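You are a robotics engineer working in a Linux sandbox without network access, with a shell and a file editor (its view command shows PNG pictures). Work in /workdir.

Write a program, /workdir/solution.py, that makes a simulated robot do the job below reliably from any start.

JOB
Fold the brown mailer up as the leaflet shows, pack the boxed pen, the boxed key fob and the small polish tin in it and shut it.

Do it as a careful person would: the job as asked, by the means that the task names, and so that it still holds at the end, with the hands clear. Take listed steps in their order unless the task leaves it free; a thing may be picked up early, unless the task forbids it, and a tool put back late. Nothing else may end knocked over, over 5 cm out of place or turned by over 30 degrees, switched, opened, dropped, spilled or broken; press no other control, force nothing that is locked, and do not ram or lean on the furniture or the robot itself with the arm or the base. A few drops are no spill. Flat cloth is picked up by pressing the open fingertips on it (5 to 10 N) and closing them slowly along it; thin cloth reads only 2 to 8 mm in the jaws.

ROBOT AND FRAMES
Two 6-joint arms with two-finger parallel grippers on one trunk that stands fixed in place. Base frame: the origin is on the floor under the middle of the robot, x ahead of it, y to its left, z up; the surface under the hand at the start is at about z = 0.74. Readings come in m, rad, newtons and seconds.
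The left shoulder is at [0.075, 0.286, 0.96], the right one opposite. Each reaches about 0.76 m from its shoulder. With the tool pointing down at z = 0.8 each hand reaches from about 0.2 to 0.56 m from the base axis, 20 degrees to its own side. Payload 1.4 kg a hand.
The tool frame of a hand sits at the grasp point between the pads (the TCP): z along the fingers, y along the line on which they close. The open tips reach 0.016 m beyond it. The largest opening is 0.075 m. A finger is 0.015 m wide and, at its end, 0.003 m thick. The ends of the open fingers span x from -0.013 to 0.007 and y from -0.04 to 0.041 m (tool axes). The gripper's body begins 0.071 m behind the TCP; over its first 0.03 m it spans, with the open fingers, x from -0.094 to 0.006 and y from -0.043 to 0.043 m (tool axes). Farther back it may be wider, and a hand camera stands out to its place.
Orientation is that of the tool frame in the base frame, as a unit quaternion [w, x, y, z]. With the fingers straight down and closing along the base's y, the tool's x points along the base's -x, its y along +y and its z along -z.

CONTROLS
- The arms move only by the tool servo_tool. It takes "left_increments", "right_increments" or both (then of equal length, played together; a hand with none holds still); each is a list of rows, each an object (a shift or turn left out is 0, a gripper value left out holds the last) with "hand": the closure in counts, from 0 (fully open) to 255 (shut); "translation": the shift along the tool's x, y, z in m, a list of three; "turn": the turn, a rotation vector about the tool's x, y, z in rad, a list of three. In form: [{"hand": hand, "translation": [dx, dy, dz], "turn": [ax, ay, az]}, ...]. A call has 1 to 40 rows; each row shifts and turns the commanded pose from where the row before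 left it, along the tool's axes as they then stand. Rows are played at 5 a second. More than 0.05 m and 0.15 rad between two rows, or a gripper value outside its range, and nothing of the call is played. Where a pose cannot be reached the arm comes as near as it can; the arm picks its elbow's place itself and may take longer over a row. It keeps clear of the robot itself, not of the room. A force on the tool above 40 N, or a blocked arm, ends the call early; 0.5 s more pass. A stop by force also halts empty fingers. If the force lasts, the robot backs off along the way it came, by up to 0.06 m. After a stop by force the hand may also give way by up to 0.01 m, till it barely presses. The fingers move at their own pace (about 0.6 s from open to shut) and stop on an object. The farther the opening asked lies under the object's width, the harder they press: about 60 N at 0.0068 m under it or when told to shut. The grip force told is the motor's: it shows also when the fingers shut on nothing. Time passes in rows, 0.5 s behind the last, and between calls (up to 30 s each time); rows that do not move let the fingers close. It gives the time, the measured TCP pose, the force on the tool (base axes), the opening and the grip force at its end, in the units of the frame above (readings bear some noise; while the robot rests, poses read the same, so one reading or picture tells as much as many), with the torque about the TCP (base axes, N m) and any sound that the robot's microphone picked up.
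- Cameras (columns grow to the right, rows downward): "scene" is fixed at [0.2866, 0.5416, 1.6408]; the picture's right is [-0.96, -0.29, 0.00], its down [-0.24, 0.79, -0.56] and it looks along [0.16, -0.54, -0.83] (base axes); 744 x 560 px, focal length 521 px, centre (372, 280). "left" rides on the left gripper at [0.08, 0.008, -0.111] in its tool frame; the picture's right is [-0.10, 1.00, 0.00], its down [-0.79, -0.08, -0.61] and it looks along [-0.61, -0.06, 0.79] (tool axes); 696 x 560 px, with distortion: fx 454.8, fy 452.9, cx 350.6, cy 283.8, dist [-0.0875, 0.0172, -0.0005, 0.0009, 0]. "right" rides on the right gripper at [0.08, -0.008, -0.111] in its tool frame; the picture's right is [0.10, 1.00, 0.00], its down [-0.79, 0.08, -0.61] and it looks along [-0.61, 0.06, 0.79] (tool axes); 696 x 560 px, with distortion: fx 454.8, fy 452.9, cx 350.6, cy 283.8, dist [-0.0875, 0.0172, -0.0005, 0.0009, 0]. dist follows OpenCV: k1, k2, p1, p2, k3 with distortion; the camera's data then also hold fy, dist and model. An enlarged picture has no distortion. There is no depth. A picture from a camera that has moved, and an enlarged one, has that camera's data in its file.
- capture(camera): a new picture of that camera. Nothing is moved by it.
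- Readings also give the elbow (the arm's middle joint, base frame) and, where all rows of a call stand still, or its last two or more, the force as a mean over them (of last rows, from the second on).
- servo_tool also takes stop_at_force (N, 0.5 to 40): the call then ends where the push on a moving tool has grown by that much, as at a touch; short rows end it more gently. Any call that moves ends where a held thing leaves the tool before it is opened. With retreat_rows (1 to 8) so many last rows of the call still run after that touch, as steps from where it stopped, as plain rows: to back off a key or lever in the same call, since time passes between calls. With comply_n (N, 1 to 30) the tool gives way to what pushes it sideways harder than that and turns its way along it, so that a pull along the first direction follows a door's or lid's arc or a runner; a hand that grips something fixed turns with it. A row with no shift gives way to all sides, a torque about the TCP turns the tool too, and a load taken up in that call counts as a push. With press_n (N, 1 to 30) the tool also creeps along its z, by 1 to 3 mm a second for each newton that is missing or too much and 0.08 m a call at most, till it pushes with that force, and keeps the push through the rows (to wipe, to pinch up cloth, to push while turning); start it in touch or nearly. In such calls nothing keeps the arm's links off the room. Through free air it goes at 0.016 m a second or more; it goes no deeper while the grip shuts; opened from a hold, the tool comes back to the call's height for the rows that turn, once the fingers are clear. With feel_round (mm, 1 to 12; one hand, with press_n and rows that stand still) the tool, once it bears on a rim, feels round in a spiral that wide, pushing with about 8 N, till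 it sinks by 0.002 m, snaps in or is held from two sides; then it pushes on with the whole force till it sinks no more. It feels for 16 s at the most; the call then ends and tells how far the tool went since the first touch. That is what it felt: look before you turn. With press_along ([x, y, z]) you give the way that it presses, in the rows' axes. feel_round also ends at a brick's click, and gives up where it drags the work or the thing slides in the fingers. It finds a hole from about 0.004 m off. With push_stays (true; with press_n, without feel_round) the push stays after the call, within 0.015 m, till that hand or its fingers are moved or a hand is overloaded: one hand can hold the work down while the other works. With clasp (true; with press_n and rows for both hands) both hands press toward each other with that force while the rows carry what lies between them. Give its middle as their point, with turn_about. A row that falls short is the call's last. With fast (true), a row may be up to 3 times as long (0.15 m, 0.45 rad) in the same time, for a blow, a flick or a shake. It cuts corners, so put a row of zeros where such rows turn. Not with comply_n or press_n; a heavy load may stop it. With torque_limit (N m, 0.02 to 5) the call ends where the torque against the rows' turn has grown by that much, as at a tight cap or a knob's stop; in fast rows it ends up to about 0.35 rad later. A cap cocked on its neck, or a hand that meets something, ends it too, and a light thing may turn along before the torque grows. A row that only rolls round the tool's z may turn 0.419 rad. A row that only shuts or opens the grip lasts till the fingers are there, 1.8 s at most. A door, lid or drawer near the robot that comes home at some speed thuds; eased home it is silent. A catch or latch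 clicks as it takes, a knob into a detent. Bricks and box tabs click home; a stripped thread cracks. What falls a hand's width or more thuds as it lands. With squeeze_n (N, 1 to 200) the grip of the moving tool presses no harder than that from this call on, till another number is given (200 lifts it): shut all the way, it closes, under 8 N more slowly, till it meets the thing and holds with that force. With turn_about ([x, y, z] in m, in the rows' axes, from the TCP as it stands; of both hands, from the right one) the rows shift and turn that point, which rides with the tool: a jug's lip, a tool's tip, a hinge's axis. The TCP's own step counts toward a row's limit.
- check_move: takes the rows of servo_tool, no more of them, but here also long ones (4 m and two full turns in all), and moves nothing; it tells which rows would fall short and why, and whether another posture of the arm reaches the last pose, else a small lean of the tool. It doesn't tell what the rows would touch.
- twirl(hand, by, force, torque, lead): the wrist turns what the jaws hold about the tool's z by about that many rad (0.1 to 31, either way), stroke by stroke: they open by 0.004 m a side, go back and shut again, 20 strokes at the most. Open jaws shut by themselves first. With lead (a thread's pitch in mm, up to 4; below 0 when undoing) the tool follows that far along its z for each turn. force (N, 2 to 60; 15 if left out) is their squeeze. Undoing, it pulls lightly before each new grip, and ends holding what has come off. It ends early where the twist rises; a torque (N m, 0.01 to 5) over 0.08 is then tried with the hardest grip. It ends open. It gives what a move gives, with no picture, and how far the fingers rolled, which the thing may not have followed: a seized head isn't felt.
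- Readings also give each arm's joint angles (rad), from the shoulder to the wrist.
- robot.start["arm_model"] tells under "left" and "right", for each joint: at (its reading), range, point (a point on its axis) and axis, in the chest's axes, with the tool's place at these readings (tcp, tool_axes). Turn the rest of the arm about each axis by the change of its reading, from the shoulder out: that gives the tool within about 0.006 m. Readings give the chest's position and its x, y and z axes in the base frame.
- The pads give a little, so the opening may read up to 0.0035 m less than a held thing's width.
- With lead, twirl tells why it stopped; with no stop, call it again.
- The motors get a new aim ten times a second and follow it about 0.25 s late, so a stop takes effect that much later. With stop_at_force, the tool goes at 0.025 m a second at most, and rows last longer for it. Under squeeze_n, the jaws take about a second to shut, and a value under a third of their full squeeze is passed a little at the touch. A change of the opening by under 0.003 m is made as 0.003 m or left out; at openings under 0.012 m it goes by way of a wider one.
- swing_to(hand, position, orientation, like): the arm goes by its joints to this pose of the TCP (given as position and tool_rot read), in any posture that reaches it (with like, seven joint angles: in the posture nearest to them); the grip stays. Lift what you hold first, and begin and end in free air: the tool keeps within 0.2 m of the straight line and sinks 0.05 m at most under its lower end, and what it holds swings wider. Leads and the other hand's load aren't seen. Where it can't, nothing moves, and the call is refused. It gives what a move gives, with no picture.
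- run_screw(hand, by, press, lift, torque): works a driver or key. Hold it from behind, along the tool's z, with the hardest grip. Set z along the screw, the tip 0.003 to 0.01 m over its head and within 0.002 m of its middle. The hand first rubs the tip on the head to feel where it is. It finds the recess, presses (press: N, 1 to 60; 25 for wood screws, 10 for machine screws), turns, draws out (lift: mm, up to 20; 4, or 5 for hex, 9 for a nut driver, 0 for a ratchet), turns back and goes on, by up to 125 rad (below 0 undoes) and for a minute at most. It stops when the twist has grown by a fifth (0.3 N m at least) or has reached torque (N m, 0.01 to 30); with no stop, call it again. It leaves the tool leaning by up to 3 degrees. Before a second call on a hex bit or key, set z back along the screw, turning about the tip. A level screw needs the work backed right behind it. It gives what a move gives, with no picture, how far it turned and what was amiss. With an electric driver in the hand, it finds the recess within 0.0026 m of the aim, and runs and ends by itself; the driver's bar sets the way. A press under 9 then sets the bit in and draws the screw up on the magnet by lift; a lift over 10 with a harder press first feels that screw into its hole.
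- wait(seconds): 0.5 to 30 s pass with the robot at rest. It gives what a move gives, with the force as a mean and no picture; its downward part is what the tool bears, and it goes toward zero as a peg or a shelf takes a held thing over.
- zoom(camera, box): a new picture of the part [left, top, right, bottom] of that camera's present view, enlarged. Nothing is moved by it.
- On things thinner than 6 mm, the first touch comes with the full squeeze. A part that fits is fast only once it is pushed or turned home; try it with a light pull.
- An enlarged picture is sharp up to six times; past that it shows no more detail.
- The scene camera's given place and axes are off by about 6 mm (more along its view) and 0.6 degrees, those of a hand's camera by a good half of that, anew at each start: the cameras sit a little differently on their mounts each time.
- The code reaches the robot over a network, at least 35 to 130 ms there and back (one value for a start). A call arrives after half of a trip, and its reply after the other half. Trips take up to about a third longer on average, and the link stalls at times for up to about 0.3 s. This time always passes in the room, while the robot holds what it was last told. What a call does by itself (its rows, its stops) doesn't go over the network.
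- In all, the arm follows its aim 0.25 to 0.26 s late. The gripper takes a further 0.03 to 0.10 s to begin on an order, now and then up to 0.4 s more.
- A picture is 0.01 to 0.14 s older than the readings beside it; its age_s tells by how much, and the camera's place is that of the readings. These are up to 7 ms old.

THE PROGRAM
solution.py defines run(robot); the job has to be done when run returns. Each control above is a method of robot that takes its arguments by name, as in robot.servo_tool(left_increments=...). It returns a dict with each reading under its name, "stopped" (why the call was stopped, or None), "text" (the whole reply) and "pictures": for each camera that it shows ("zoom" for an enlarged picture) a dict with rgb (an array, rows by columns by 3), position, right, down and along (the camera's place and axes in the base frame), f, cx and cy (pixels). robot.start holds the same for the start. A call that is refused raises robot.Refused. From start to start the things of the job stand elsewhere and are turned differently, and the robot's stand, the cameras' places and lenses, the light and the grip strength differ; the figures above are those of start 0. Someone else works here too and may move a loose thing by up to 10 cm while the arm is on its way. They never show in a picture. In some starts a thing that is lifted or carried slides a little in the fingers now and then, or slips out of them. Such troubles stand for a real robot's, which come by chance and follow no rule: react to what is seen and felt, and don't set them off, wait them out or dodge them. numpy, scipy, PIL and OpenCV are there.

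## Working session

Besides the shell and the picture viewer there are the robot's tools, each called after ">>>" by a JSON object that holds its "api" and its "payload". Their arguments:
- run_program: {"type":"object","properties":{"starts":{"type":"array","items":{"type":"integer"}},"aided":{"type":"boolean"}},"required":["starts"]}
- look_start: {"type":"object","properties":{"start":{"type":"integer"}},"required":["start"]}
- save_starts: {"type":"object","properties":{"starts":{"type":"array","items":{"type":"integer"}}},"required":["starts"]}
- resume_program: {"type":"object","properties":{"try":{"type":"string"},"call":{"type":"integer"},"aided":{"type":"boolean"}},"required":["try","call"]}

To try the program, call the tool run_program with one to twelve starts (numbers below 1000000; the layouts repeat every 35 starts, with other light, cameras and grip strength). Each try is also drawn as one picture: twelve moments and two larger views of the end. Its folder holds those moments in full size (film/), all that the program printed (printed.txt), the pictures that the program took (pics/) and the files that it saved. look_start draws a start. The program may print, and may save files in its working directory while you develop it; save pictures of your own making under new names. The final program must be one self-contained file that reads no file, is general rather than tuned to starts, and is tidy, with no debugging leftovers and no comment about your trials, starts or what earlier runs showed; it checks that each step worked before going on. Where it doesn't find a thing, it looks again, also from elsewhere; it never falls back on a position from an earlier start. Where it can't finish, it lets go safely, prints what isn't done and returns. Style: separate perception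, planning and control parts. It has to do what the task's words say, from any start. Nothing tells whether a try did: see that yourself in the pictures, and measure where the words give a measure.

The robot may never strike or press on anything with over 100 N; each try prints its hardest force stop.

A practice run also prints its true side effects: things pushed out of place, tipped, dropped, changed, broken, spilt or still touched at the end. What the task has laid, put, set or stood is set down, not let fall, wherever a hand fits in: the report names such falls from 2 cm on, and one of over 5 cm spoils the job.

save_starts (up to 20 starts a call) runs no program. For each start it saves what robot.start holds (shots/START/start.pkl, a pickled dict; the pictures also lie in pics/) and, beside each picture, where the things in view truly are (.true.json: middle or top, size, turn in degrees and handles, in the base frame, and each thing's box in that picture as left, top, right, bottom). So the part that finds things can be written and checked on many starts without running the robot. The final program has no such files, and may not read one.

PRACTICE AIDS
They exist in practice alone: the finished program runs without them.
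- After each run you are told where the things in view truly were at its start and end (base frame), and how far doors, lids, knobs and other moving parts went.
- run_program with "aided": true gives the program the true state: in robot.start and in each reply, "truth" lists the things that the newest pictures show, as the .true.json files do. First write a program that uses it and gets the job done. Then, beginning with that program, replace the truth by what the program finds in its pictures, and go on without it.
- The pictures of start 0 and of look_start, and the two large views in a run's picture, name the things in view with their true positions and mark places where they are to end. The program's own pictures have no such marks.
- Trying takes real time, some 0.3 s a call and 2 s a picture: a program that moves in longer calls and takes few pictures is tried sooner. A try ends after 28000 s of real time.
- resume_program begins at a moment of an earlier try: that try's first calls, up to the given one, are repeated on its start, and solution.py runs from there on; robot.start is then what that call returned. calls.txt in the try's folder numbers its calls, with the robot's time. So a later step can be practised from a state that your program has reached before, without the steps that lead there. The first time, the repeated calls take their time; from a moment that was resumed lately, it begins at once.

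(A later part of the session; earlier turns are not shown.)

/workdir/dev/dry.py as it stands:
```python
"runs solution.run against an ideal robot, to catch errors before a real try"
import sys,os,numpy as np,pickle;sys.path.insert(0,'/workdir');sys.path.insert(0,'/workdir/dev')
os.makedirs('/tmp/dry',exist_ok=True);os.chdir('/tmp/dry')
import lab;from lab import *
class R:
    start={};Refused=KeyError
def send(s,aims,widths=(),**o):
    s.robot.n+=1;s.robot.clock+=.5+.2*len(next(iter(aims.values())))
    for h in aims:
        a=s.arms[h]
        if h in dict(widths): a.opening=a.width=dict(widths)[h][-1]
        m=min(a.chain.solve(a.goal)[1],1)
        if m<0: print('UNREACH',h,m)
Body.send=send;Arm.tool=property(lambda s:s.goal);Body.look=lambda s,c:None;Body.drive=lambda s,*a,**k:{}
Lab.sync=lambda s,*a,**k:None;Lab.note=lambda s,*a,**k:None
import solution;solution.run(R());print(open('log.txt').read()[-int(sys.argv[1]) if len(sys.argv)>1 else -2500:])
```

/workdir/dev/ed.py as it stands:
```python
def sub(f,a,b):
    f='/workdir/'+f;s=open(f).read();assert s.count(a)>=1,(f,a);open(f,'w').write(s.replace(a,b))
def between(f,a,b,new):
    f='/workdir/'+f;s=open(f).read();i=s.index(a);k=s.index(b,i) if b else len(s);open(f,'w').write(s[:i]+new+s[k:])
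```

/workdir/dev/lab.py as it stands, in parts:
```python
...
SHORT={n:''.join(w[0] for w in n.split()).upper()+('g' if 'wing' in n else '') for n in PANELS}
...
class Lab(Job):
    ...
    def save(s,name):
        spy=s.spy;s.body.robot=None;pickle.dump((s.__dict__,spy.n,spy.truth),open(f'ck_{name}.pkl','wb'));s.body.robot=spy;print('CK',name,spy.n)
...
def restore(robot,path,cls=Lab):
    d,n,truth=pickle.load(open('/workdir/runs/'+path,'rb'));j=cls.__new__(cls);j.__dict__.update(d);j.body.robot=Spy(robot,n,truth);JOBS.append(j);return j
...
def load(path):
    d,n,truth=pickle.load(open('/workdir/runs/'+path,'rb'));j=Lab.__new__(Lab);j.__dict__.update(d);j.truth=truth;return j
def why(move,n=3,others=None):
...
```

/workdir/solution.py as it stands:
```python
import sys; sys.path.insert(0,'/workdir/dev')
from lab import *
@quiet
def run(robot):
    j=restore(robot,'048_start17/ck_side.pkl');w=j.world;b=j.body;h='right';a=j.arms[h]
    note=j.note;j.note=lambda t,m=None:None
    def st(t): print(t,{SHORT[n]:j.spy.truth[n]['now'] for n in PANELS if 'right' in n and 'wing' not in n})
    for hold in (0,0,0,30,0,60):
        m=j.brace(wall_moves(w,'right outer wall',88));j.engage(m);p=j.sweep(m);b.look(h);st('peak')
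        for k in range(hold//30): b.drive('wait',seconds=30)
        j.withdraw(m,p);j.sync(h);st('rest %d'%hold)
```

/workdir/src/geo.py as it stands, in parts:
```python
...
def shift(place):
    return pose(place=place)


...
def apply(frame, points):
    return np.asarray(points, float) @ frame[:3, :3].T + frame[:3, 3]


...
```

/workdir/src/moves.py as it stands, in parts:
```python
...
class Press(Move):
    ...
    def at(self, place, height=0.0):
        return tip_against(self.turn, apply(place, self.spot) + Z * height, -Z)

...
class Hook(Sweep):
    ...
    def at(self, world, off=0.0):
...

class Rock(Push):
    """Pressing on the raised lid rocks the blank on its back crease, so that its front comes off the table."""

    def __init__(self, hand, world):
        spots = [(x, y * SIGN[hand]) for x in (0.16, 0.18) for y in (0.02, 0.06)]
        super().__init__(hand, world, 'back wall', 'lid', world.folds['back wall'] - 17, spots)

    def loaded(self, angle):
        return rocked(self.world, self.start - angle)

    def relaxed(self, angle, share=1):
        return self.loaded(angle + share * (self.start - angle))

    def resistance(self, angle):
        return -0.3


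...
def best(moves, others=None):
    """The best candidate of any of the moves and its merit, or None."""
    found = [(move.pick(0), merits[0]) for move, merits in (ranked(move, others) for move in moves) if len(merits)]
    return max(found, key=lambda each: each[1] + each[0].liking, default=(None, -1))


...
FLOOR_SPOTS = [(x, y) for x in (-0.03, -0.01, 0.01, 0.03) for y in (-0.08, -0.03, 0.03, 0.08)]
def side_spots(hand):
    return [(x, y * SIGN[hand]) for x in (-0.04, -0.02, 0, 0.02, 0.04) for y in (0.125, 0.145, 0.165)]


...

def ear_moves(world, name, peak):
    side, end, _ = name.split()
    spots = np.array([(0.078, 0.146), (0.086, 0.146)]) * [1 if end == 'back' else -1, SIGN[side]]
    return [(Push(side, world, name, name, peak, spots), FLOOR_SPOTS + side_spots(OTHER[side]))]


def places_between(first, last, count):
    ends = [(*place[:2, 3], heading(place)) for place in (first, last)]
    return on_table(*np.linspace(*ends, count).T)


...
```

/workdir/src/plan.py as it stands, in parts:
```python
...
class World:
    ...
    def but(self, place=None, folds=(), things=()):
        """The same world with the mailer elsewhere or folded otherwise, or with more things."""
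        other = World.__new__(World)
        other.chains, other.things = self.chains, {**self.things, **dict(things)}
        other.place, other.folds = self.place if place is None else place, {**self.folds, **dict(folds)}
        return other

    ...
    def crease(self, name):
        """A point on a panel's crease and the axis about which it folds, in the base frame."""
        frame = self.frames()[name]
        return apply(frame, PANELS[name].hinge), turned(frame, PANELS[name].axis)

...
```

```bash
cd /workdir; cat dev/vis.py; cat src/see.py; cat dev/layouts.py dev/feas.py; ls old shots/0 shots/0/pics; cat shots/0/pics/000_scene.true.json
```

```text
import numpy as np,cv2
from kin import *
from model import *
FLAT_P,FLAT_N=flat_edges()
class View:
    def __init__(s,pic):
        s.T=pose(np.linalg.svd(np.c_[pic['right'],pic['down'],pic['along']])[0]@np.linalg.svd(np.c_[pic['right'],pic['down'],pic['along']])[2],pic['position'])
        s.f=np.array([pic['f'],pic.get('fy',pic['f'])]);s.c=np.array([pic['cx'],pic['cy']])-.5
        rgb=np.ascontiguousarray(pic['rgb'])
        s.valid=np.ones(rgb.shape[:2],np.uint8)
        if pic.get('dist') is not None and np.any(pic['dist']):
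            K=np.array([[s.f[0],0,s.c[0]],[0,s.f[1],s.c[1]],[0,0,1]])
            rgb=cv2.undistort(rgb,K,np.asarray(pic['dist'],float))
        s.rgb=rgb;s.h,s.w=rgb.shape[:2]
        x=cv2.GaussianBlur(rgb.astype(np.float32),(0,0),.8);s.x=x
        s.F=x[...,0]-x[...,2]
        g=cv2.GaussianBlur(x,(0,0),1.2)
        dark=((g.max(2)<110)&(g[...,0]-g[...,2]<.16*g.max(2)+4)).astype(np.uint8)
        s.dark=cv2.morphologyEx(dark,cv2.MORPH_OPEN,np.ones((9,9),np.uint8))
        s.hidden=cv2.dilate(s.dark,np.ones((11,11),np.uint8))
        s.hidden[:3]=s.hidden[-3:]=1;s.hidden[:,:3]=s.hidden[:,-3:]=1
    def px(s,Pc): return Pc[...,:2]/np.maximum(Pc[...,2:],1e-3)*s.f+s.c
    def at(s,img,p,border=0):
        p=np.asarray(p,np.float32);sh=p.shape[:-1]
        if p.ndim==2: p=p[None]
        o=cv2.remap(img,p[...,0].copy(),p[...,1].copy(),cv2.INTER_LINEAR,borderMode=cv2.BORDER_CONSTANT,borderValue=border)
        return o.reshape(sh+img.shape[2:])
def small(x): return pose(rot(x[3:6]),x[:3])
def fit_flat(v,C,coarse=True,ranges=(14,9,6,4,3,3),sig=(.012,.08)):
    """C: camera pose in the blank's frame; returns the refined pose, information, rms, count"""
    C0=C.copy()
    if coarse:
        Fb=cv2.GaussianBlur(np.where(v.dark>0,0,v.F).astype(np.float32),(0,0),4);ok=1-cv2.dilate(v.dark,np.ones((21,21),np.uint8))
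        gx=np.clip(cv2.Sobel(Fb,cv2.CV_32F,1,0)/8,-5,5)*ok;gy=np.clip(cv2.Sobel(Fb,cv2.CV_32F,0,1)/8,-5,5)*ok
        best=(-1e9,C)
        sh=np.arange(-72,73,4);S=np.stack(np.meshgrid(sh,sh),-1).reshape(-1,1,2)
        for roll in np.radians([-6,-4,-2,0,2,4,6]):
            Cr=C0@pose(rz(roll));Pc=app(inv(Cr),FLAT_P);p=v.px(Pc);n=v.px(app(inv(Cr),FLAT_P+FLAT_N*1e-3))-p
            k=(Pc[:,2]>.03)&(p[:,0]>-40)&(p[:,0]<v.w+40)&(p[:,1]>-40)&(p[:,1]<v.h+40)
            p=p[k];n=n[k]/np.linalg.norm(n[k],axis=1)[:,None]
            sc=-(v.at(gx,p+S)*n[:,0]+v.at(gy,p+S)*n[:,1]).sum(1);i=sc.argmax()
            if sc[i]>best[0]: best=(sc[i],Cr@pose(rot([S[i,0,1]/v.f[1],-S[i,0,0]/v.f[0],0])))
        C=best[1]
    W0=np.diag([1/sig[0]**2]*3+[1/sig[1]**2]*3)
    tang=np.c_[-FLAT_N[:,1],FLAT_N[:,0],FLAT_N[:,2]]
    for rg in ranges:
        Pc=app(inv(C),FLAT_P);p=v.px(Pc);t=v.px(app(inv(C),FLAT_P+tang*1e-3))-p
        n=np.c_[t[:,1],-t[:,0]];n/=np.linalg.norm(n,axis=1)[:,None]+1e-9
        n*=np.sign(((v.px(app(inv(C),FLAT_P+FLAT_N*1e-3))-p)*n).sum(1))[:,None]
        k=(Pc[:,2]>.03)&(v.at(v.hidden,p,1)==0)
        if k.sum()<12: return C,np.zeros((6,6)),9,0,0
        Pc=Pc[k];p=p[k];n=n[k]
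        d=np.arange(-rg-1,rg+1.01,.5);q=p[:,None]+d[None,:,None]*n[:,None]
        f=v.at(v.F,q);g=(f[:,:-4]-f[:,4:])*(v.at(v.hidden,q,1)[:,2:-2]==0);d=d[2:-2]
        i=np.clip((g*np.exp(-.5*(d/(rg*1.2))**2)).argmax(1),1,len(d)-2);r=np.arange(len(i))
        a,b,c=g[r,i-1],g[r,i],g[r,i+1];off=d[i]+.5*np.clip(.5*(a-c)/np.minimum(a-2*b+c,-1e-6),-1,1)
        good=b>8
        z=Pc[:,2];J3=np.c_[n[:,0]*v.f[0]/z,n[:,1]*v.f[1]/z,-(n[:,0]*v.f[0]*Pc[:,0]+n[:,1]*v.f[1]*Pc[:,1])/z**2]
        J=np.c_[-J3,np.cross(J3,Pc)]
        D=inv(C0)@C;x0=np.r_[D[:3,3],rotvec(D[:3,:3])];x=np.zeros(6)
        for it in range(6):
            e=off-J@x;w=good/(1+(e/max(rg/4,.7))**2)**2/max(rg/3,1)**2/2
            Hh=J.T@(J*w[:,None]);x=np.linalg.solve(Hh+W0,J.T@(w*off)-W0@x0)
        C=C@small(x)
    e=off-J@x;inl=good&(np.abs(e)<1.5)
    return C,Hh,float(np.sqrt(np.mean(e[inl]**2))) if inl.any() else 9,int(inl.sum()),inl.mean()
def draw_flat(v,C):
    im=v.rgb.copy();Pc=app(inv(C),FLAT_P)
    for p in v.px(Pc[Pc[:,2]>.02]): cv2.circle(im,tuple(int(round(a*8)) for a in np.clip(p,-9e3,9e3)),10,(0,255,255),-1,cv2.LINE_AA,3)
    return im
def mount(h):
    g=1 if h=='left' else -1
    z=unit([-.6092,-.0595*g,.7908]);x=unit([-.0975*g,.9952,0])
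    return pose(frame(z,x=x),[.0805,.0078*g,-.111])
APEX=np.array([.0068,.0388,.0145])
def find_tips(views,h):
    """pixel places of the two open fingertips"""
    v=views[0];g=np.mean([w.x.max(2) for w in views],0);out=[]
    for s in(-1,1):
        p=v.px(app(inv(mount(h)),APEX*[1,s,1])).round().astype(int)
        roi=g[p[1]-40:p[1]+110,p[0]-70:p[0]+70]
        body=np.median(roi[120:145,70+s*30-5:70+s*30+5]);bg=np.median(roi[:12])
        if bg<body*1.4: return None
        m=(roi<(body+bg)/2).astype(np.uint8);m=cv2.morphologyEx(m,cv2.MORPH_OPEN,np.ones((3,3),np.uint8))
        n,lab=cv2.connectedComponents(m);k=lab[135,70+s*30]
        if k==0: return None
        m=lab==k;top=np.nonzero(m.any(1))[0][0]
        if top<3: return None
        x0=int(np.nonzero(m[top:top+3])[1].mean())
        if not 12<x0<128: return None
        sub=roi[top-3:top+6,x0-11:x0+12];bg=np.median(roi[max(top-7,0):top-2,x0-11:x0+12]);body=roi[top+5:top+9,x0-3:x0+4].min()
        a=np.clip((bg-sub)/(bg-body)*1.3-.15,0,1);wd=a.sum(1)
        cum=np.r_[0,np.cumsum(wd)];y=np.interp(12,cum,np.arange(len(cum)))-.5-2.3
        if not 25<cum[-1]<90: return None
        r=int(round(y+2));x=(a[max(r-1,0):r+2].sum(0)*np.arange(23)).sum()/a[max(r-1,0):r+2].sum()
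        out.append([p[0]-70+x0-11+x,p[1]-40+top-3+y])
    return np.array(out)
def fit_mount(v,tips,h):
    X=mount(h);P=APEX*[[1,-1,1],[1,1,1]];sg=np.r_[[.003]*3,[.005]*3];x=np.zeros(6)
    f=lambda x:(v.px(app(inv(X@small(x*sg)),P))-tips).ravel()/.5
    for _ in range(3):
        e=f(x);J=np.array([(f(x+1e-3*d)-e)/1e-3 for d in np.eye(6)]).T
        x=x-np.linalg.solve(J.T@J+np.eye(6),J.T@e+x)
    return X@small(x*sg)
def plane_pose(x,y,yaw): return pose(rz(yaw),[x,y,TABLE])
def find_blank(v,C=None):
    """search the table top for the flat blank; returns its pose"""
    C=v.T if C is None else C
    s=.005;X,Y=np.meshgrid(np.arange(-.15,1.05,s),np.arange(-.55,.95,s),indexing='ij')
    p=v.px(app(inv(C),np.stack([X,Y,0*X+TABLE+TH],-1)))
    x=v.at(cv2.GaussianBlur(v.x,(0,0),1.),p);c=(x[...,0]-x[...,2])/(x.sum(2)+30)
    ok=(x.sum(2)>120)
    n=150;best=(-1e9,)
    gx=np.clip(cv2.Sobel(c,cv2.CV_32F,0,1),-.2,.2);gy=np.clip(cv2.Sobel(c,cv2.CV_32F,1,0),-.2,.2)
    ok=cv2.erode(ok.astype(np.uint8),np.ones((3,3)));gx=cv2.GaussianBlur(gx*ok,(0,0),1);gy=cv2.GaussianBlur(gy*ok,(0,0),1)
    for a in np.radians(np.arange(-90,91,2.)):
        R=rz(a);P=np.round(FLAT_P@R.T/s).astype(int)+n//2;N=FLAT_N@R.T
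        tx=np.zeros((n,n),np.float32);ty=tx.copy();np.add.at(tx,(P[:,0],P[:,1]),-N[:,0]);np.add.at(ty,(P[:,0],P[:,1]),-N[:,1])
        sc=cv2.matchTemplate(gx,tx,cv2.TM_CCORR)+cv2.matchTemplate(gy,ty,cv2.TM_CCORR);i,j=np.unravel_index(sc.argmax(),sc.shape)
        if sc[i,j]>best[0]: best=(sc[i,j],plane_pose(X[i+n//2,0],Y[0,j+n//2],a))
    return best[1],best[0]
from box import *
import sys; sys.path.insert(0,'/workdir/dev')
from vis import View, mount as camera_mount
import sys,json,glob;sys.path.insert(0,'/workdir/dev')
from lab import *
def layout(n):
    t={}
    for f in glob.glob(f'/workdir/shots/{n}/pics/*.true.json'):
        d=json.load(open(f));d=d if isinstance(d,list) else d.get('things',d)
        for e in d: t[e['name']]=e
    return t
if __name__=='__main__':
  for n in range(23):
    t=layout(n);m=t['brown mailer'];b=t.get('order board')
    w=World();w.place=on_table(*m['centre'][:2],(m['yaw']+90)*DEG)
    s='%2d m %.2f %.2f %3d far %.2f'%(n,*m['centre'][:2],m['yaw']+90,outline_of(w)[:,0].max())
    if b:
        C=apply(on_table(*b['centre'][:2],b['yaw']*DEG),[(x,y,0) for x in(-.065,.065) for y in(-.125,.125)]);k=C[:,1].argmax()
        s+='  board %.2f %.2f %4d  x %.2f..%.2f  leftmost %.2f %.2f'%(*b['centre'][:2],b['yaw'],C[:,0].min(),C[:,0].max(),*C[k,:2])
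    print(s)
import sys;sys.path.insert(0,'/workdir/dev')
from lab import *
from multiprocessing import Pool
W={'back wall':85,'front wall':85}
E={**W,**{f'{s} {e} ear':85 for s in HANDS for e in('back','front')}}
def side(s,a,b=0): return {f'{s} outer wall':a,f'{s} wall top':b,f'{s} inner wall':b}
STEPS={'Bs':({},lambda w:wall_moves(w,'back wall',154)),'Bh':({'back wall':4},lambda w:wall_moves(w,'back wall',154)),'Bd':({'back wall':35},lambda w:wall_moves(w,'back wall',154)),
'Fs':({'back wall':85},lambda w:wall_moves(w,'front wall',154)),'Fh':({'back wall':85,'front wall':15},lambda w:wall_moves(w,'front wall',154)),'Fd':({'back wall':85,'front wall':46},lambda w:wall_moves(w,'front wall',154)),
**{s[0].upper()+e[0]:(W,lambda w,n=f'{s} {e} ear':ear_moves(w,n,150)) for s in HANDS for e in('back','front')}}
for s,base in(('right',E),('left',{**E,**side('right',90,90)})):
    n=f'{s} outer wall';k=s[0].upper()
    STEPS[k+'s']=(base,lambda w,n=n:wall_moves(w,n,150));STEPS[k+'h']=({**base,n:8},lambda w,n=n:wall_moves(w,n,150))
    STEPS[k+'r']=({**base,**side(s,47,15)},lambda w,s=s:[(Roll(s,w,s),FLOOR_SPOTS)])
def cell(a):
    (x,y,yaw),keys,pair=a;out=[]
    for k in keys:
        w=World();w.place=on_table(x,y,yaw*DEG);w.folds.update(STEPS[k][0])
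        if pair: out.append(max(best_pair(m,Press(OTHER[m.hand],m.worlds(),sp))[2] for m,sp in STEPS[k][1](w)))
        else: out.append(best([m for m,sp in STEPS[k][1](w)])[1])
    return out
if __name__=='__main__':
    keys=sys.argv[1].split(',') if sys.argv[1]!='all' else list(STEPS);xs,ys,yaws=map(eval,sys.argv[2:5]);pair=len(sys.argv)>5
    cells=[(x,y,a) for y in ys for a in yaws for x in xs];print(' '*15+' '.join(keys))
    with Pool(2) as p:
        for c,o in zip(cells,p.imap(cell,[(c,keys,pair) for c in cells])): print('%.2f %.2f %3d  '%c,' '.join(' .' if v<0 else '%2d'%int(v*10) for v in o),flush=True)
old:
arm.py
cal1.pkl
cal1.py
cal2.py
cal3.py
ctl.py
exp.py
fb.py
fr.py
harness.py
prof.py
rect.py
sid.py
sid2.py
tab.py
tab2.py
tips.py
tips2.py
util.py
zero.py

shots/0:
pics
start.pkl

shots/0/pics:
000_left.json
000_left.png
000_left.true.json
000_right.json
000_right.png
000_right.true.json
000_scene.json
000_scene.png
000_scene.true.json
{"time_s": 0.0, "things": [{"name": "brown mailer", "centre": [0.336, 0.153, 0.741], "size": [0.206, 0.123, 0.003], "yaw": -107.0, "tilt": 0, "foot_top_z": [0.74, 0.743], "box": [348, 322, 463, 445]}, {"name": "boxed pen", "centre": [0.417, -0.327, 0.766], "size": [0.034, 0.14, 0.016], "yaw": 64.0, "tilt": 0, "foot_top_z": [0.758, 0.774], "box": [400, 168, 436, 196]}, {"name": "brown mailer inside", "top": [0.34, 0.152, 0.743], "size": [0.162, 0.096], "yaw": -107.0}, {"name": "boxed key fob", "centre": [0.432, -0.252, 0.766], "size": [0.036, 0.07, 0.016], "yaw": 64.0, "tilt": 0, "foot_top_z": [0.758, 0.774], "box": [396, 189, 430, 217]}, {"name": "small polish tin", "centre": [0.545, -0.316, 0.766], "size": [0.048, 0.048, 0.016], "yaw": 64.0, "tilt": 0, "foot_top_z": [0.758, 0.774], "box": [362, 164, 383, 183]}, {"name": "brown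 mailer right front ear", "centre": [0.208, 0.058, 0.741], "handles": [[0.206, 0.036, 0.741]], "moves": "turns", "axis": [-0.96, 0.29, 0.0], "pivot": [0.214, 0.086, 0.741], "now": -0.0, "shut_open": [90.0, 0.0], "box": [464, 335, 502, 373]}, {"name": "brown mailer right outer wall", "centre": [0.296, 0.02, 0.741], "moves": "turns", "axis": [-0.96, 0.29, 0.0], "pivot": [0.307, 0.054, 0.741], "now": 0.0, "shut_open": [90.0, 0.0], "box": [408, 297, 481, 354]}, {"name": "brown mailer right wall top", "centre": [0.285, -0.017, 0.741], "moves": "turns", "axis": [-0.96, 0.29, 0.0], "pivot": [0.286, -0.014, 0.741], "now": 0.0, "shut_open": [90.0, 0.0], "box": [427, 296, 480, 325]}, {"name": "brown mailer front wall", "centre": [0.244, 0.181, 0.741], "moves": "turns", "axis": [0.29, 0.96, 0.0], "pivot": [0.278, 0.171, 0.741], "now": 0.0, "shut_open": [90.0, 0.0], "box": [408, 355, 496, 467]}, {"name": "brown mailer right inner wall", "centre": [0.274, -0.054, 0.741], "handles": [[0.266, -0.08, 0.741]], "moves": "turns", "axis": [-0.96, 0.29, 0.0], "pivot": [0.284, -0.02, 0.741], "now": 0.0, "shut_open": [90.0, 0.0], "box": [429, 286, 494, 324]}, {"name": "brown mailer right back ear", "centre": [0.391, 0.003, 0.741], "handles": [[0.381, -0.016, 0.741]], "moves": "turns", "axis": [-0.96, 0.29, 0.0], "pivot": [0.401, 0.029, 0.741], "now": 0.0, "shut_open": [90.0, 0.0], "box": [378, 291, 419, 323]}, {"name": "brown mailer back wall", "centre": [0.429, 0.125, 0.741], "moves": "turns", "axis": [-0.29, -0.96, 0.0], "pivot": [0.395, 0.135, 0.741], "now": -0.0, "shut_open": [90.0, 0.0], "box": [317, 307, 407, 405]}, {"name": "brown mailer left front ear", "centre": [0.281, 0.303, 0.741], "handles": [[0.291, 0.323, 0.741]], "moves": "turns", "axis": [0.96, -0.29, 0.0], "pivot": [0.272, 0.277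, 0.741], "now": -0.0, "shut_open": [90.0, 0.0], "box": [393, 444, 442, 491]}, {"name": "brown mailer right lid wing", "centre": [0.487, -0.016, 0.741], "handles": [[0.491, -0.046, 0.741]], "moves": "turns", "axis": [-0.96, 0.29, 0.0], "pivot": [0.493, 0.01, 0.741], "now": 0.0, "shut_open": [90.0, 0.0], "box": [330, 268, 377, 309]}, {"name": "brown mailer left outer wall", "centre": [0.376, 0.286, 0.741], "moves": "turns", "axis": [0.96, -0.29, 0.0], "pivot": [0.366, 0.252, 0.741], "now": 0.0, "shut_open": [90.0, 0.0], "box": [323, 407, 406, 482]}, {"name": "brown mailer lid", "centre": [0.521, 0.098, 0.741], "moves": "turns", "axis": [-0.29, -0.96, 0.0], "pivot": [0.463, 0.115, 0.741], "now": -0.0, "shut_open": [90.0, 0.0], "box": [269, 282, 375, 381]}]}
```

View /workdir/start0/pics/000_scene.png

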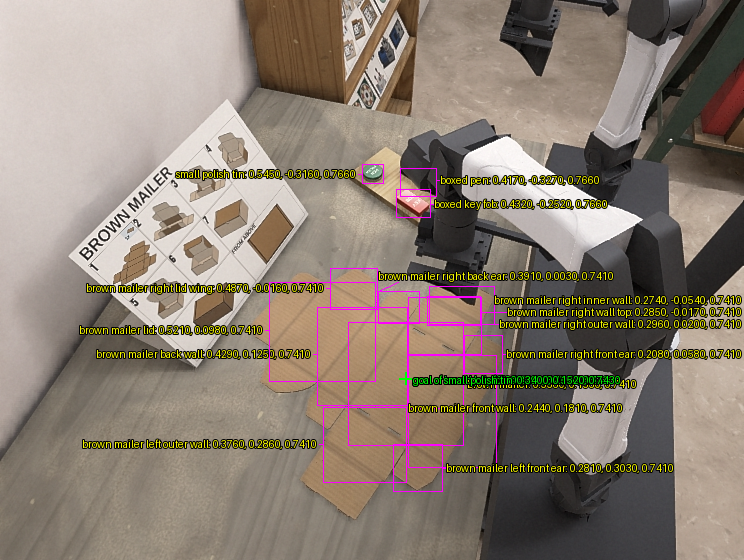

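```bash
cd /workdir; cat runs/049_start17/log.txt | cut -c1-190; ls runs/049_start17 runs/049_start17/pics runs/049_start17/film; cat dev/mont.py; python3 dev/layouts.py
```

```text
cands 66 reachable 12 ok 9
  merit 0.85 margin 0.26 z [ 3.4 -0.  -9.4] x [-9.4 -0.  -3.4] 0.0175 st11 floor depth 0.013
  merit 0.81 margin 0.41 z [ 5.  -0.  -8.7] x [-8.7 -0.  -5. ] 0.0159 st11 right wall top depth -0.079
  merit 0.81 margin 0.37 z [ 5.  -0.  -8.7] x [-8.7 -0.  -5. ] 0.0159 st11 right wall top depth -0.079
Roll right right outer wall 270 z [ 5.  -0.  -8.7] x [-8.7 -0.  -5. ] spot [   0. -231.    0.] f0.00 
  in 376 642s [1.7 0.3 3.6] F[ 0.2  0.1 -0.8] k1.0 (0.429 0.153 0.741 y6 t0) FW=74 BW=62 L~8 LFE=80 LBE=84 RFE~77 RBE=81 ROW=48 RWT=29 RIW=16
  stage 377 643s [2.1 2.6 3.8] F[-0.1  0.3 -0.4] k1.0 (0.429 0.153 0.741 y6 t0) FW=74 BW=62 L~8 LFE=80 LBE=84 RFE~77 RBE=81 ROW=73 RWT=30 RIW=16
  stage 378 645s [1.5 2.8 0.7] F[-0.5  0.3 -0.4] k0.6 (0.429 0.153 0.741 y6 t0) FW=74 BW=62 L~8 LFE=80 LBE=84 RFE~77 RBE=89 ROW=88 RWT=38 RIW=21
  stage 379 647s [1.3 0.8 4.1] F[ 0.2  0.5 -1.4] k0.5 (0.429 0.153 0.741 y6 t0) FW=74 BW=62 L~8 LFE=80 LBE=84 RFE~77 RBE=92 ROW=88 RWT=45 RIW=28
  stage 380 648s [1.3 0.6 3.8] F[-0.3 -0.2 -1.3] k0.8 (0.429 0.153 0.741 y6 t0) FW=74 BW=62 L~8 LFE=80 LBE=84 RFE~77 RBE=92 ROW=88 RWT=50 RIW=44
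  stage 381 650s [ 1.6 -0.7  7.5] F[-0.2 -0.7 -2.5] k1.0 (0.429 0.153 0.741 y6 t0) FW=74 BW=62 L~8 LFE=80 LBE=84 RFE~77 RBE=90 ROW=88 RWT=35 RIW=76
  stage 382 652s [ 3.1 -1.1 19.9] F[ 2.8  1.1 -7.2] k1.3 (0.429 0.153 0.741 y6 t0) FW=74 BW=62 L~8 LFE=80 LBE=84 RFE~77 RBE=92 ROW=90 RWT=25 RIW=94
  stage 383 654s [ 3.4  3.5 29.9] F[  5.6   2.5 -11.5] k2.2 (0.429 0.153 0.741 y7 t0) FW=74 BW=62 L~9 LFE=80 LBE=84 RFE~77 RBE=91 ROW=90 RWT=14 RIW=108
  stage 384 656s [ 4.6 10.6 37.1] F[ 4.8  1.3 -8.4] k2.2 (0.430 0.154 0.741 y7 t0) FW=74 BW=63 L~9 LFE=80 LBE=84 RFE~77 RBE=90 ROW=90 RWT=13 RIW=110
  settled 386 657s [ 8.6 11.8 35.7] F[  8.3   2.6 -15.7] k2.2 (0.432 0.155 0.741 y8 t0) FW=74 BW=63 L~7 LFE=80 LBE=84 RFE~77 RBE=91 ROW=90 RWT=13 RIW=110
  pinch 389 661s [ 9.  11.9 36.5] F[  4.9   0.7 -10.8] k2.2 (0.433 0.155 0.741 y8 t0) FW=74 BW=63 L~7 LFE=80 LBE=84 RFE=92 RBE=92 ROW=91 RWT=15 RIW=107
0.0329 23.4
  open 390 662s [ 8.9 12.3 36.6] F[  4.9   0.7 -10.8] k2.2 (0.433 0.155 0.741 y8 t0) FW=74 BW=63 L~7 LFE=80 LBE=84 RFE=92 RBE=92 ROW=91 RWT=16 RIW=106
   !! 391 stopped stopped in row 7 (right hand): the held thing left the tool; the commanded pose is now the measured one
CK fail 392
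  File "/workdir/src/ctl.py", line 161, in go
    self.follow(hand, line(self.arms[hand].goal, tools, step), **options)
    ~~~~~~~~~~~^^^^^^^^^^^^^^^^^^^^^^^^^^^^^^^^^^^^^^^^^^^^^^^^^^^^^^^^^^
  File "/workdir/src/ctl.py", line 158, in follow
    self.send({hand: aims}, {} if width is None else {hand: np.broadcast_to(width, len(path))}, **options)
    ~~~~~~~~~^^^^^^^^^^^^^^^^^^^^^^^^^^^^^^^^^^^^^^^^^^^^^^^^^^^^^^^^^^^^^^^^^^^^^^^^^^^^^^^^^^^^^^^^^^^^^
  File "/workdir/src/ctl.py", line 135, in send
    raise Trouble(reply['stopped'] or short[0])
geo.Trouble: stopped in row 7 (right hand): the held thing left the tool; the commanded pose is now the measured one

real 43
runs/049_start17:
calls.txt
ck_fail.pkl
film
film.png
log.txt
pics
printed.txt
solution.py

runs/049_start17/film:
00_515s.png
01_515s.png
02_542s.png
03_542s.png
04_572s.png
05_572s.png
06_604s.png
07_604s.png
08_634s.png
09_634s.png
10_665s.png
11_665s.png

runs/049_start17/pics:
426_scene.json
426_scene.png
442_right.json
442_right.png
import sys,glob
from PIL import Image,ImageDraw
# usage: mont.py out cols width files...
out,cols,w=sys.argv[1],int(sys.argv[2]),int(sys.argv[3]); fs=sys.argv[4:]
ims=[Image.open(f).convert('RGB') for f in fs]; h=int(w*ims[0].size[1]/ims[0].size[0])
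W=Image.new('RGB',(cols*w,((len(ims)+cols-1)//cols)*h))
for k,i in enumerate(ims):
    i=i.resize((w,h),Image.LANCZOS); ImageDraw.Draw(i).text((3,3),fs[k].split('/')[-1][:-4],fill=(255,255,0)); W.paste(i,((k%cols)*w,(k//cols)*h))
W.save(out)
 0 m 0.34 0.15 -17 far 0.66
 1 m 0.49 0.28   3 far 0.80
 2 m 0.33 0.16  19 far 0.65
 3 m 0.41 0.23  31 far 0.71
 4 m 0.36 0.26  12 far 0.68
 5 m 0.37 0.10  12 far 0.69
 6 m 0.38 0.27 -33 far 0.68
 7 m 0.44 0.24 -24 far 0.76
 8 m 0.41 0.24 -20 far 0.73
 9 m 0.39 0.12  27 far 0.70
10 m 0.47 0.27 -14 far 0.79  board 0.54 -0.09  -76  x 0.40..0.68  leftmost 0.65 0.00
11 m 0.36 0.24  -8 far 0.69  board 0.42 -0.15   64  x 0.28..0.56  leftmost 0.34 -0.04
12 m 0.37 0.26 -31 far 0.68
13 m 0.41 0.25  10 far 0.73
14 m 0.38 0.24  16 far 0.71
15 m 0.41 0.17 -20 far 0.73
16 m 0.39 0.24  23 far 0.71
17 m 0.34 0.09  21 far 0.66  board 0.36 -0.27 -139  x 0.23..0.50  leftmost 0.33 -0.13
18 m 0.43 0.18 -21 far 0.75
19 m 0.42 0.20 -25 far 0.73
20 m 0.33 0.14 -35 far 0.63  board 0.39 -0.22  -84  x 0.26..0.52  leftmost 0.51 -0.14
21 m 0.45 0.24   0 far 0.76  board 0.49 -0.22   28  x 0.37..0.61  leftmost 0.49 -0.08
22 m 0.36 0.38 -19 far 0.68  board 0.50 -0.11  130  x 0.36..0.63  leftmost 0.55 0.02
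```

View /workdir/runs/049_start17/film.png

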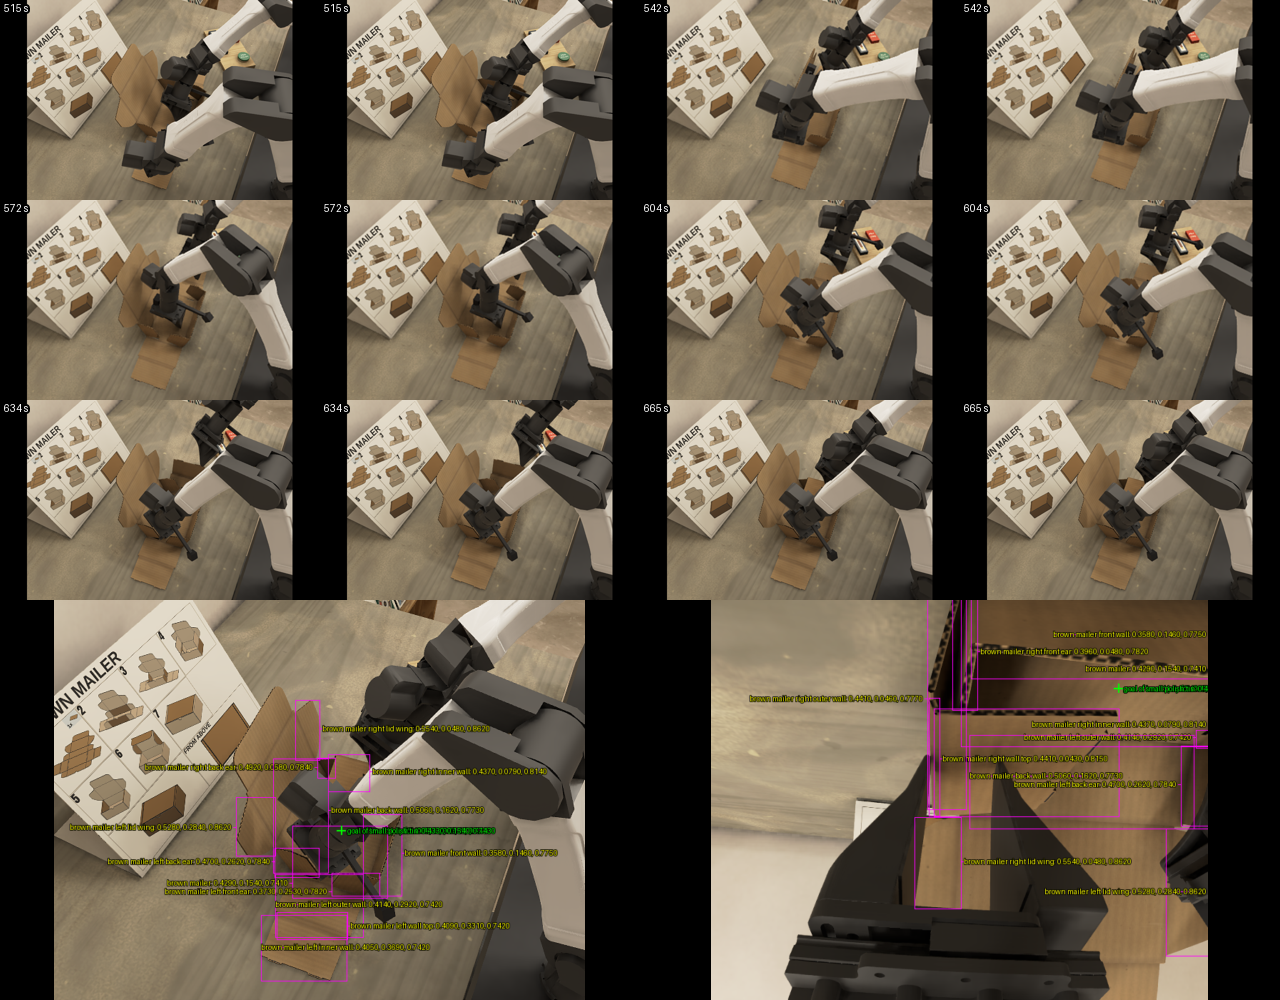

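```bash
cd /workdir; cat runs/047_start17/solution.py; grep -v "^  stage" runs/047_start17/log.txt | cut -c1-150 | head -50; grep -A9 "Push right right back ear" runs/047_start17/log.txt | cut -c1-150 | head -12; cat runs/048_start17/solution.py; cat dev/ed.py
```

```text
import sys; sys.path.insert(0,'/workdir/dev')
from lab import *
@quiet
def run(robot):
    j=restore(robot,'046_start17/ck_front.pkl');w=j.world;b=j.body
    for n in ('right back ear','right front ear','left back ear','left front ear'): j.crease(n,ear_moves,72,85);j.save(SHORT[n])
Press left  0 z [ 2.4 -5.6 -7.9] x [-9.7 -2.  -1.5] spot [-10. -30.   3.] f0.00 0.47
Push right right back ear 154 z [ 0.9  9.2 -3.9] x [-10.    1.   -0.2] spot [  78. -146.    0.] f0.36 
  in 226 410s [-2.3 -1.  -5.4] F[-0.7 -0.3 -0.1] k1.0 (0.428 0.151 0.741 y6 t0) FW=83 BW=76 L=10 LFE=-8 RFE=-8
  settled 232 419s [ 1.3 -0.4  1.4] F[-0.1 -0.3 -0. ] k0.5 (0.428 0.151 0.741 y6 t0) FW=83 BW=65 L=10 LFE=-8 RFE=-8 RBE=152
  off 234 423s [-1.7  0.5 -4.2] F[-0.9 -1.3  1. ] k0.5 (0.428 0.151 0.741 y6 t0) FW=83 BW=55 L=9 LFE=-8 RFE=-8 RBE=79
CK RBE 236
Push right right front ear 154 z [ 4.8  3.7 -8. ] x [-4.3  8.9  1.6] spot [ -78. -146.    0.] f0.19 
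  in 242 434s [1.  3.1 3.3] F[-0.4 -0.9  1.1] k1.0 (0.428 0.151 0.741 y6 t0) FW=83 BW=55 L=9 LFE=-8 RFE=-3 RBE=79
  settled 247 442s [0.7 0.9 2.4] F[-1.2 -0.1  0.8] k0.8 (0.428 0.151 0.741 y6 t0) FW=76 BW=55 L=9 LFE=-8 RFE=150 RBE=79
  off 249 446s [-0.5  0.8 -4.9] F[-1.3 -1.7  1.5] k0.8 (0.428 0.151 0.741 y6 t0) FW=75 BW=55 L=9 LFE=-8 RFE=77 RBE=79
CK RFE 251
Press right  0 z [ 1.8  5.8 -7.9] x [-9.6 -0.8 -2.8] spot [-30.  30.   3.] f0.00 0.37
Push left left back ear 154 z [ 0.2 -8.8 -4.8] x [-10.   -0.5   0.5] spot [ 78. 146.   0.] f0.29 
  in 264 476s [-1.3  2.5 -2.3] F[-1.  -1.5 -1.4] k1.0 (0.428 0.151 0.741 y7 t0) FW=75 BW=61 L=9 LFE=-8 LBE=5 RFE=77 RBE=78
  settled 271 486s [2.2 0.8 1.2] F[ 0.7 -3.3 -2.3] k2.2 (0.428 0.151 0.741 y6 t0) FW=75 BW=58 L=9 LFE=-8 LBE=155 RFE=77 RBE=78
  off 273 490s [ 3.   6.3 -0.5] F[ 1.6 -3.1 -1.8] k2.2 (0.428 0.151 0.741 y6 t0) FW=75 BW=57 L=9 LFE=-8 LBE=84 RFE=77 RBE=78
CK LBE 275
Push left left front ear 154 z [ 4.1 -5.6 -7.2] x [-3.7 -8.3  4.2] spot [-78. 146.   0.] f0.34 
  in 280 501s [1.9 4.9 0.9] F[ 4.  -5.5 -4.7] k1.0 (0.428 0.151 0.741 y6 t0) FW=75 BW=57 L=9 LFE~-8 LBE=84 RFE=77 RBE=78
  settled 287 511s [-0.7  0.8  1.4] F[-0.5 -3.7 -7. ] k0.7 (0.428 0.151 0.741 y6 t0) FW=73 BW=57 L=9 LFE~-8 LBE=84 RFE=77 RBE=78
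  off 289 515s [0.7 4.  0.1] F[ 1.1 -2.6 -3.1] k0.7 (0.428 0.151 0.741 y6 t0) FW=73 BW=57 L=9 LFE~-8 LBE=84 RFE=77 RBE=78
CK LFE 291
real 199
Push right right back ear 154 z [ 0.9  9.2 -3.9] x [-10.    1.   -0.2] spot [  78. -146.    0.] f0.36 
  in 226 410s [-2.3 -1.  -5.4] F[-0.7 -0.3 -0.1] k1.0 (0.428 0.151 0.741 y6 t0) FW=83 BW=76 L=10 LFE=-8 RFE=-8
  stage 227 412s [-8.5 -0.9 -5.5] F[0.5 1.9 0.2] k1.0 (0.428 0.151 0.741 y6 t0) FW=83 BW=76 L=10 LFE=-8 RFE=-8 RBE=40
  stage 228 413s [-5.6 -0.2 -7. ] F[ 0.4  1.2 -0. ] k0.6 (0.428 0.151 0.741 y6 t0) FW=83 BW=76 L=10 LFE=-8 RFE=-8 RBE=67
  stage 229 415s [-6.5 -1.3 -6. ] F[ 1.1  1.6 -0.6] k0.5 (0.428 0.151 0.741 y6 t0) FW=83 BW=76 L=10 LFE=-8 RFE=-8 RBE=94
  stage 230 416s [-1.4  2.7 -0.8] F[ 0.7  0.4 -0.3] k0.7 (0.428 0.151 0.741 y6 t0) FW=83 BW=73 L=10 LFE=-8 RFE=-8 RBE=128
  stage 231 418s [1.4 2.6 6.6] F[ 2.   1.5 -2. ] k0.5 (0.428 0.151 0.741 y6 t0) FW=83 BW=65 L=10 LFE=-8 RFE=-8 RBE=152
  settled 232 419s [ 1.3 -0.4  1.4] F[-0.1 -0.3 -0. ] k0.5 (0.428 0.151 0.741 y6 t0) FW=83 BW=65 L=10 LFE=-8 RFE=-8 RBE=152
  off 234 423s [-1.7  0.5 -4.2] F[-0.9 -1.3  1. ] k0.5 (0.428 0.151 0.741 y6 t0) FW=83 BW=55 L=9 LFE=-8 RFE=-8 RBE=79
CK RBE 236
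import sys; sys.path.insert(0,'/workdir/dev')
from lab import *
@quiet
def run(robot):
    j=restore(robot,'047_start17/ck_LFE.pkl');w=j.world;b=j.body
    j.spy.truth['left front ear']['now']=87;w.folds['left front ear']=87
    m=j.brace(wall_moves(w,'back wall',92));j.tell(m);j.fold(m);j.sync('left');j.note('restored');j.save('rest')
    n='right outer wall'
    for k in range(3):
        m=j.brace(wall_moves(w,n,150));j.tell(m);j.fold(m);j.sync('right');j.note('side')
        if m.end>100: break
    j.save('side')
def sub(f,a,b):
    f='/workdir/'+f;s=open(f).read();assert s.count(a)>=1,(f,a);open(f,'w').write(s.replace(a,b))
def between(f,a,b,new):
    f='/workdir/'+f;s=open(f).read();i=s.index(a);k=s.index(b,i) if b else len(s);open(f,'w').write(s[:i]+new+s[k:])
```

```bash
cd /workdir; cat > /tmp/e.py <<'EOF'
import sys;sys.path.insert(0,'/workdir/dev')
from ed import *
sub('src/moves.py','''class Rock(Push):''','''class Ear(Push):
    """Pushes an ear in while the fingertips sink, so that their friction draws its wall in rather than out."""

    def __init__(self, hand, world, name, end):
        self.wall = PANELS[name].parent
        spots = np.array([(0.086, 0.146), (0.094, 0.146)]) * [1 if 'back' in name else -1, SIGN[hand]]
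        super().__init__(hand, world, name, name, end, spots)

    def loaded(self, angle):
        drawn = np.interp(angle, (60, 105, self.end), (self.world.folds[self.wall], 92, 120))
        return self.world.but(folds={self.name: angle, self.wall: drawn})

    def relaxed(self, angle, share=1):
        world = super().relaxed(angle, share)
        return world.but(folds={self.wall: world.folds[self.wall] + share * (98 - world.folds[self.wall])})

    def push(self, angle):
        return super().push(angle) - Z * np.interp(angle, (80, 120), (0, 1))


class Rock(Push):''')
between('src/moves.py','def ear_moves','def places_between','''def ear_moves(world, name, peak):
    side = name.split()[0]
    return [(Ear(side, world, name, peak), FLOOR_SPOTS + side_spots(OTHER[side]))]


''')
EOF
python3 /tmp/e.py
cat > /tmp/t.py <<'EOF'
import sys;sys.path.insert(0,'/workdir/dev')
from lab import *
j=load('046_start17/ck_front.pkl');w=j.world
for n in ('right back ear','right front ear','left back ear','left front ear'):
    m,sp=ear_moves(w,n,154)[0];t=time.time()
    b,q=best([m]);print(n,q,time.time()-t)
    if b is None: why(m);continue
    for a in (0,45,60,90,105,130,154): print(a,apply(inv(w.place)@b.at(b.loaded(a)),Z*TIP)*1e3)
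    print('rel',apply(inv(w.place)@b.at(b.relaxed(154)),Z*TIP)*1e3)
    w.folds[n]=82
EOF
OMP_NUM_THREADS=1 python3 /tmp/t.py
```

```text
right back ear -1 0.48816585540771484
cands 5920 reachable 341 ok 0
  merit -0.32 margin 0.37 z [ 1.9  9.3 -3.1] x [-9.4  0.8 -3.4] -0.0046 st8 right outer wall depth -0.079
  merit -0.55 margin 0.37 z [ 1.9  9.3 -3.1] x [-9.4  0.8 -3.4] -0.0086 st8 right lid wing depth -0.079
  merit -0.58 margin 0.17 z [ 7.2  6.2 -3.1] x [-6.2  7.8  1. ] -0.0094 st8 right inner wall depth -0.079
right front ear -1 0.5464248657226562
cands 5920 reachable 498 ok 0
  merit -0.37 margin 0.31 z [ 7.1 -4.  -5.8] x [-3.7  4.9 -7.9] -0.0055 st8 front wall depth -0.036
  merit -0.41 margin 0.58 z [ 4.   7.  -5.9] x [-8.6  5.1  0.2] -0.0061 st8 front wall depth -0.023
  merit -0.41 margin 0.59 z [ 4.   7.  -5.9] x [-8.6  5.1  0.2] -0.0061 st8 front wall depth -0.023
left back ear -1 0.4855639934539795
cands 5920 reachable 557 ok 0
  merit -0.47 margin 0.24 z [ 2.7 -9.1 -3.1] x [-9.  -1.3 -4.2] -0.0071 st8 table depth -0.114
  merit -0.57 margin 0.37 z [ 2.  -8.3 -5.2] x [-8.3 -4.3  3.6] -0.0091 st7 left front ear depth -0.079
  merit -0.57 margin 0.24 z [ 2.7 -9.1 -3.1] x [-9.  -1.3 -4.2] -0.0092 st8 left lid wing depth -0.079
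left front ear -1 0.531635046005249
cands 5920 reachable 887 ok 0
  merit -0.42 margin 0.56 z [ 2.2 -7.8 -5.9] x [-6.8 -5.5  4.8] -0.0063 st8 left inner wall depth -0.079
  merit -0.45 margin 0.18 z [ 1.8 -6.  -7.8] x [ 6.5 -5.2  5.5] -0.0067 st8 left lid wing depth -1.000
  merit -0.48 margin 0.33 z [ 3.8 -0.7 -9.2] x [-7.5 -6.  -2.7] -0.0074 st8 front wall depth -0.023
```

```bash
cd /workdir; cat > /tmp/e.py <<'EOF'
import sys;sys.path.insert(0,'/workdir/dev')
from ed import *
between('src/moves.py','class Ear(Push)','class Rock(Push)','''class Ear(Push):
    """Pushes an ear in while the fingertips sink, so that their friction draws its wall in rather than out."""

    def __init__(self, hand, world, name, end):
        self.wall = PANELS[name].parent
        self.leaning = min(world.folds[self.wall], 84)
        spots = np.array([(0.092, 0.146), (0.098, 0.146)]) * [1 if 'back' in name else -1, SIGN[hand]]
        super().__init__(hand, world.but(folds={self.wall: self.leaning}), name, name, end, spots)

    def loaded(self, angle):
        return self.world.but(folds={self.name: angle, self.wall: np.interp(angle, (60, self.end), (self.leaning, 88))})

    def at(self, world, off=0.0):
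        drawn = (world.folds[self.wall] - self.leaning) / (88 - self.leaning)
        return shift(-Z * 0.018 * drawn ** 2) @ super().at(world, off)

    def push(self, angle):
        return super().push(angle) - Z * np.interp(angle, (80, 120), (0, 1))


''')
EOF
python3 /tmp/e.py; OMP_NUM_THREADS=1 python3 /tmp/t.py
```

```text
right back ear 0.502456339584683 0.511991024017334
0 [  76.  -146.    29.4]
45 [  42.1 -137.6   37.8]
60 [  33.3 -129.    40. ]
90 [  21.3 -105.9   37.9]
105 [ 20.2 -93.2  34.2]
130 [ 25.9 -73.6  25.4]
154 [ 39.1 -59.8  14.9]
rel [  17.  -109.9   15.7]
right front ear 0.42823211757495655 0.5762939453125
0 [ -70.1 -146.    31.3]
45 [ -36.3 -136.4   35.2]
60 [ -28.2 -128.3   36.1]
90 [ -18.1 -106.6   34.2]
105 [-17.5 -94.4  31.4]
130 [-23.3 -75.4  24.3]
154 [-35.6 -61.5  15. ]
rel [ -17.  -110.4   15.7]
left back ear 0.562293651629279 0.5612778663635254
0 [ 75.5 146.   29.5]
45 [ 42.1 137.7  37.8]
60 [ 33.4 129.1  40. ]
90 [ 21.3 106.3  37.9]
105 [19.9 94.1 34.3]
130 [24.8 74.9 25.5]
154 [37.3 60.7 15. ]
rel [ 17.  110.1  15.7]
left front ear 0.5082538881956583 0.6118674278259277
0 [-71.5 146.   31.2]
45 [-37.3 137.4  35. ]
60 [-28.3 128.4  36.1]
90 [-18.1 105.7  34.2]
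105 [-17.8  93.2  31.4]
130 [-25.   73.3  24.2]
154 [-38.3  60.2  14.9]
rel [-17.  109.6  15.7]
```

```bash
cd /workdir; cat runs/049_start17/solution.py; cat > solution.py <<'EOF'
import sys; sys.path.insert(0,'/workdir/dev')
from lab import *
@quiet
def run(robot):
    j=restore(robot,'046_start17/ck_front.pkl');w=j.world;b=j.body
    for n in ('right back ear','right front ear','left back ear','left front ear'): j.crease(n,ear_moves,72,85);j.save(SHORT[n])
EOF
python3 dev/dry.py | cut -c1-150
```

```text
import sys; sys.path.insert(0,'/workdir/dev')
from lab import *
@quiet
def run(robot):
    j=restore(robot,'048_start17/ck_side.pkl');w=j.world;b=j.body;h='right';a=j.arms[h]
    m=Roll(h,w,h);why(m)
    m=j.brace([(m,FLOOR_SPOTS+side_spots('left'))]);j.tell(m)
    j.engage(m);j.sweep(m);b.look(h)
    b.bear(h,np.zeros(3))
    b.follow(h,[a.goal]*8,width=0,squeeze_n=20);j.note('pinch',m);print(a.width,j.spy.last['right_grip_force'])
    b.grip(h,.03,squeeze_n=200);j.note('open',m)
    b.go(h,a.goal@shift(-Z*.08));w.folds=m.loaded(270).folds;j.sync(h);j.note('off');j.save('roll')
Press left  0 z [ 5.4 -2.8 -7.9] x [-8.4 -1.4 -5.2] spot [ 10. -30.   3.] f0.00 0.40
Ear right right back ear 154 z [ 1.1  8.2 -5.6] x [-9.9  1.2 -0.3] spot [  92. -146.    0.] f0.28 
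CK RBE 230
Press left  0 z [ 5.4 -2.8 -7.9] x [-8.4 -1.4 -5.2] spot [10. 30.  3.] f0.00 0.33
Ear right right front ear 154 z [ 4.1  4.  -8.2] x [-6.3  7.7  0.6] spot [ -92. -146.    0.] f0.18 
CK RFE 247
Press right  0 z [ 3.7  4.9 -7.9] x [ 2.  -8.7 -4.4] spot [ 30. -30.   3.] f0.00 0.48
Ear left left back ear 154 z [ 0.3 -8.3 -5.6] x [-9.2 -2.4  3.1] spot [ 92. 146.   0.] f0.29 
CK LBE 265
Ear left left front ear 154 z [ 2.9 -5.9 -7.6] x [-2.8 -8.1  5.2] spot [-92. 146.   0.] f0.14 
CK LFE 276
real 18
```

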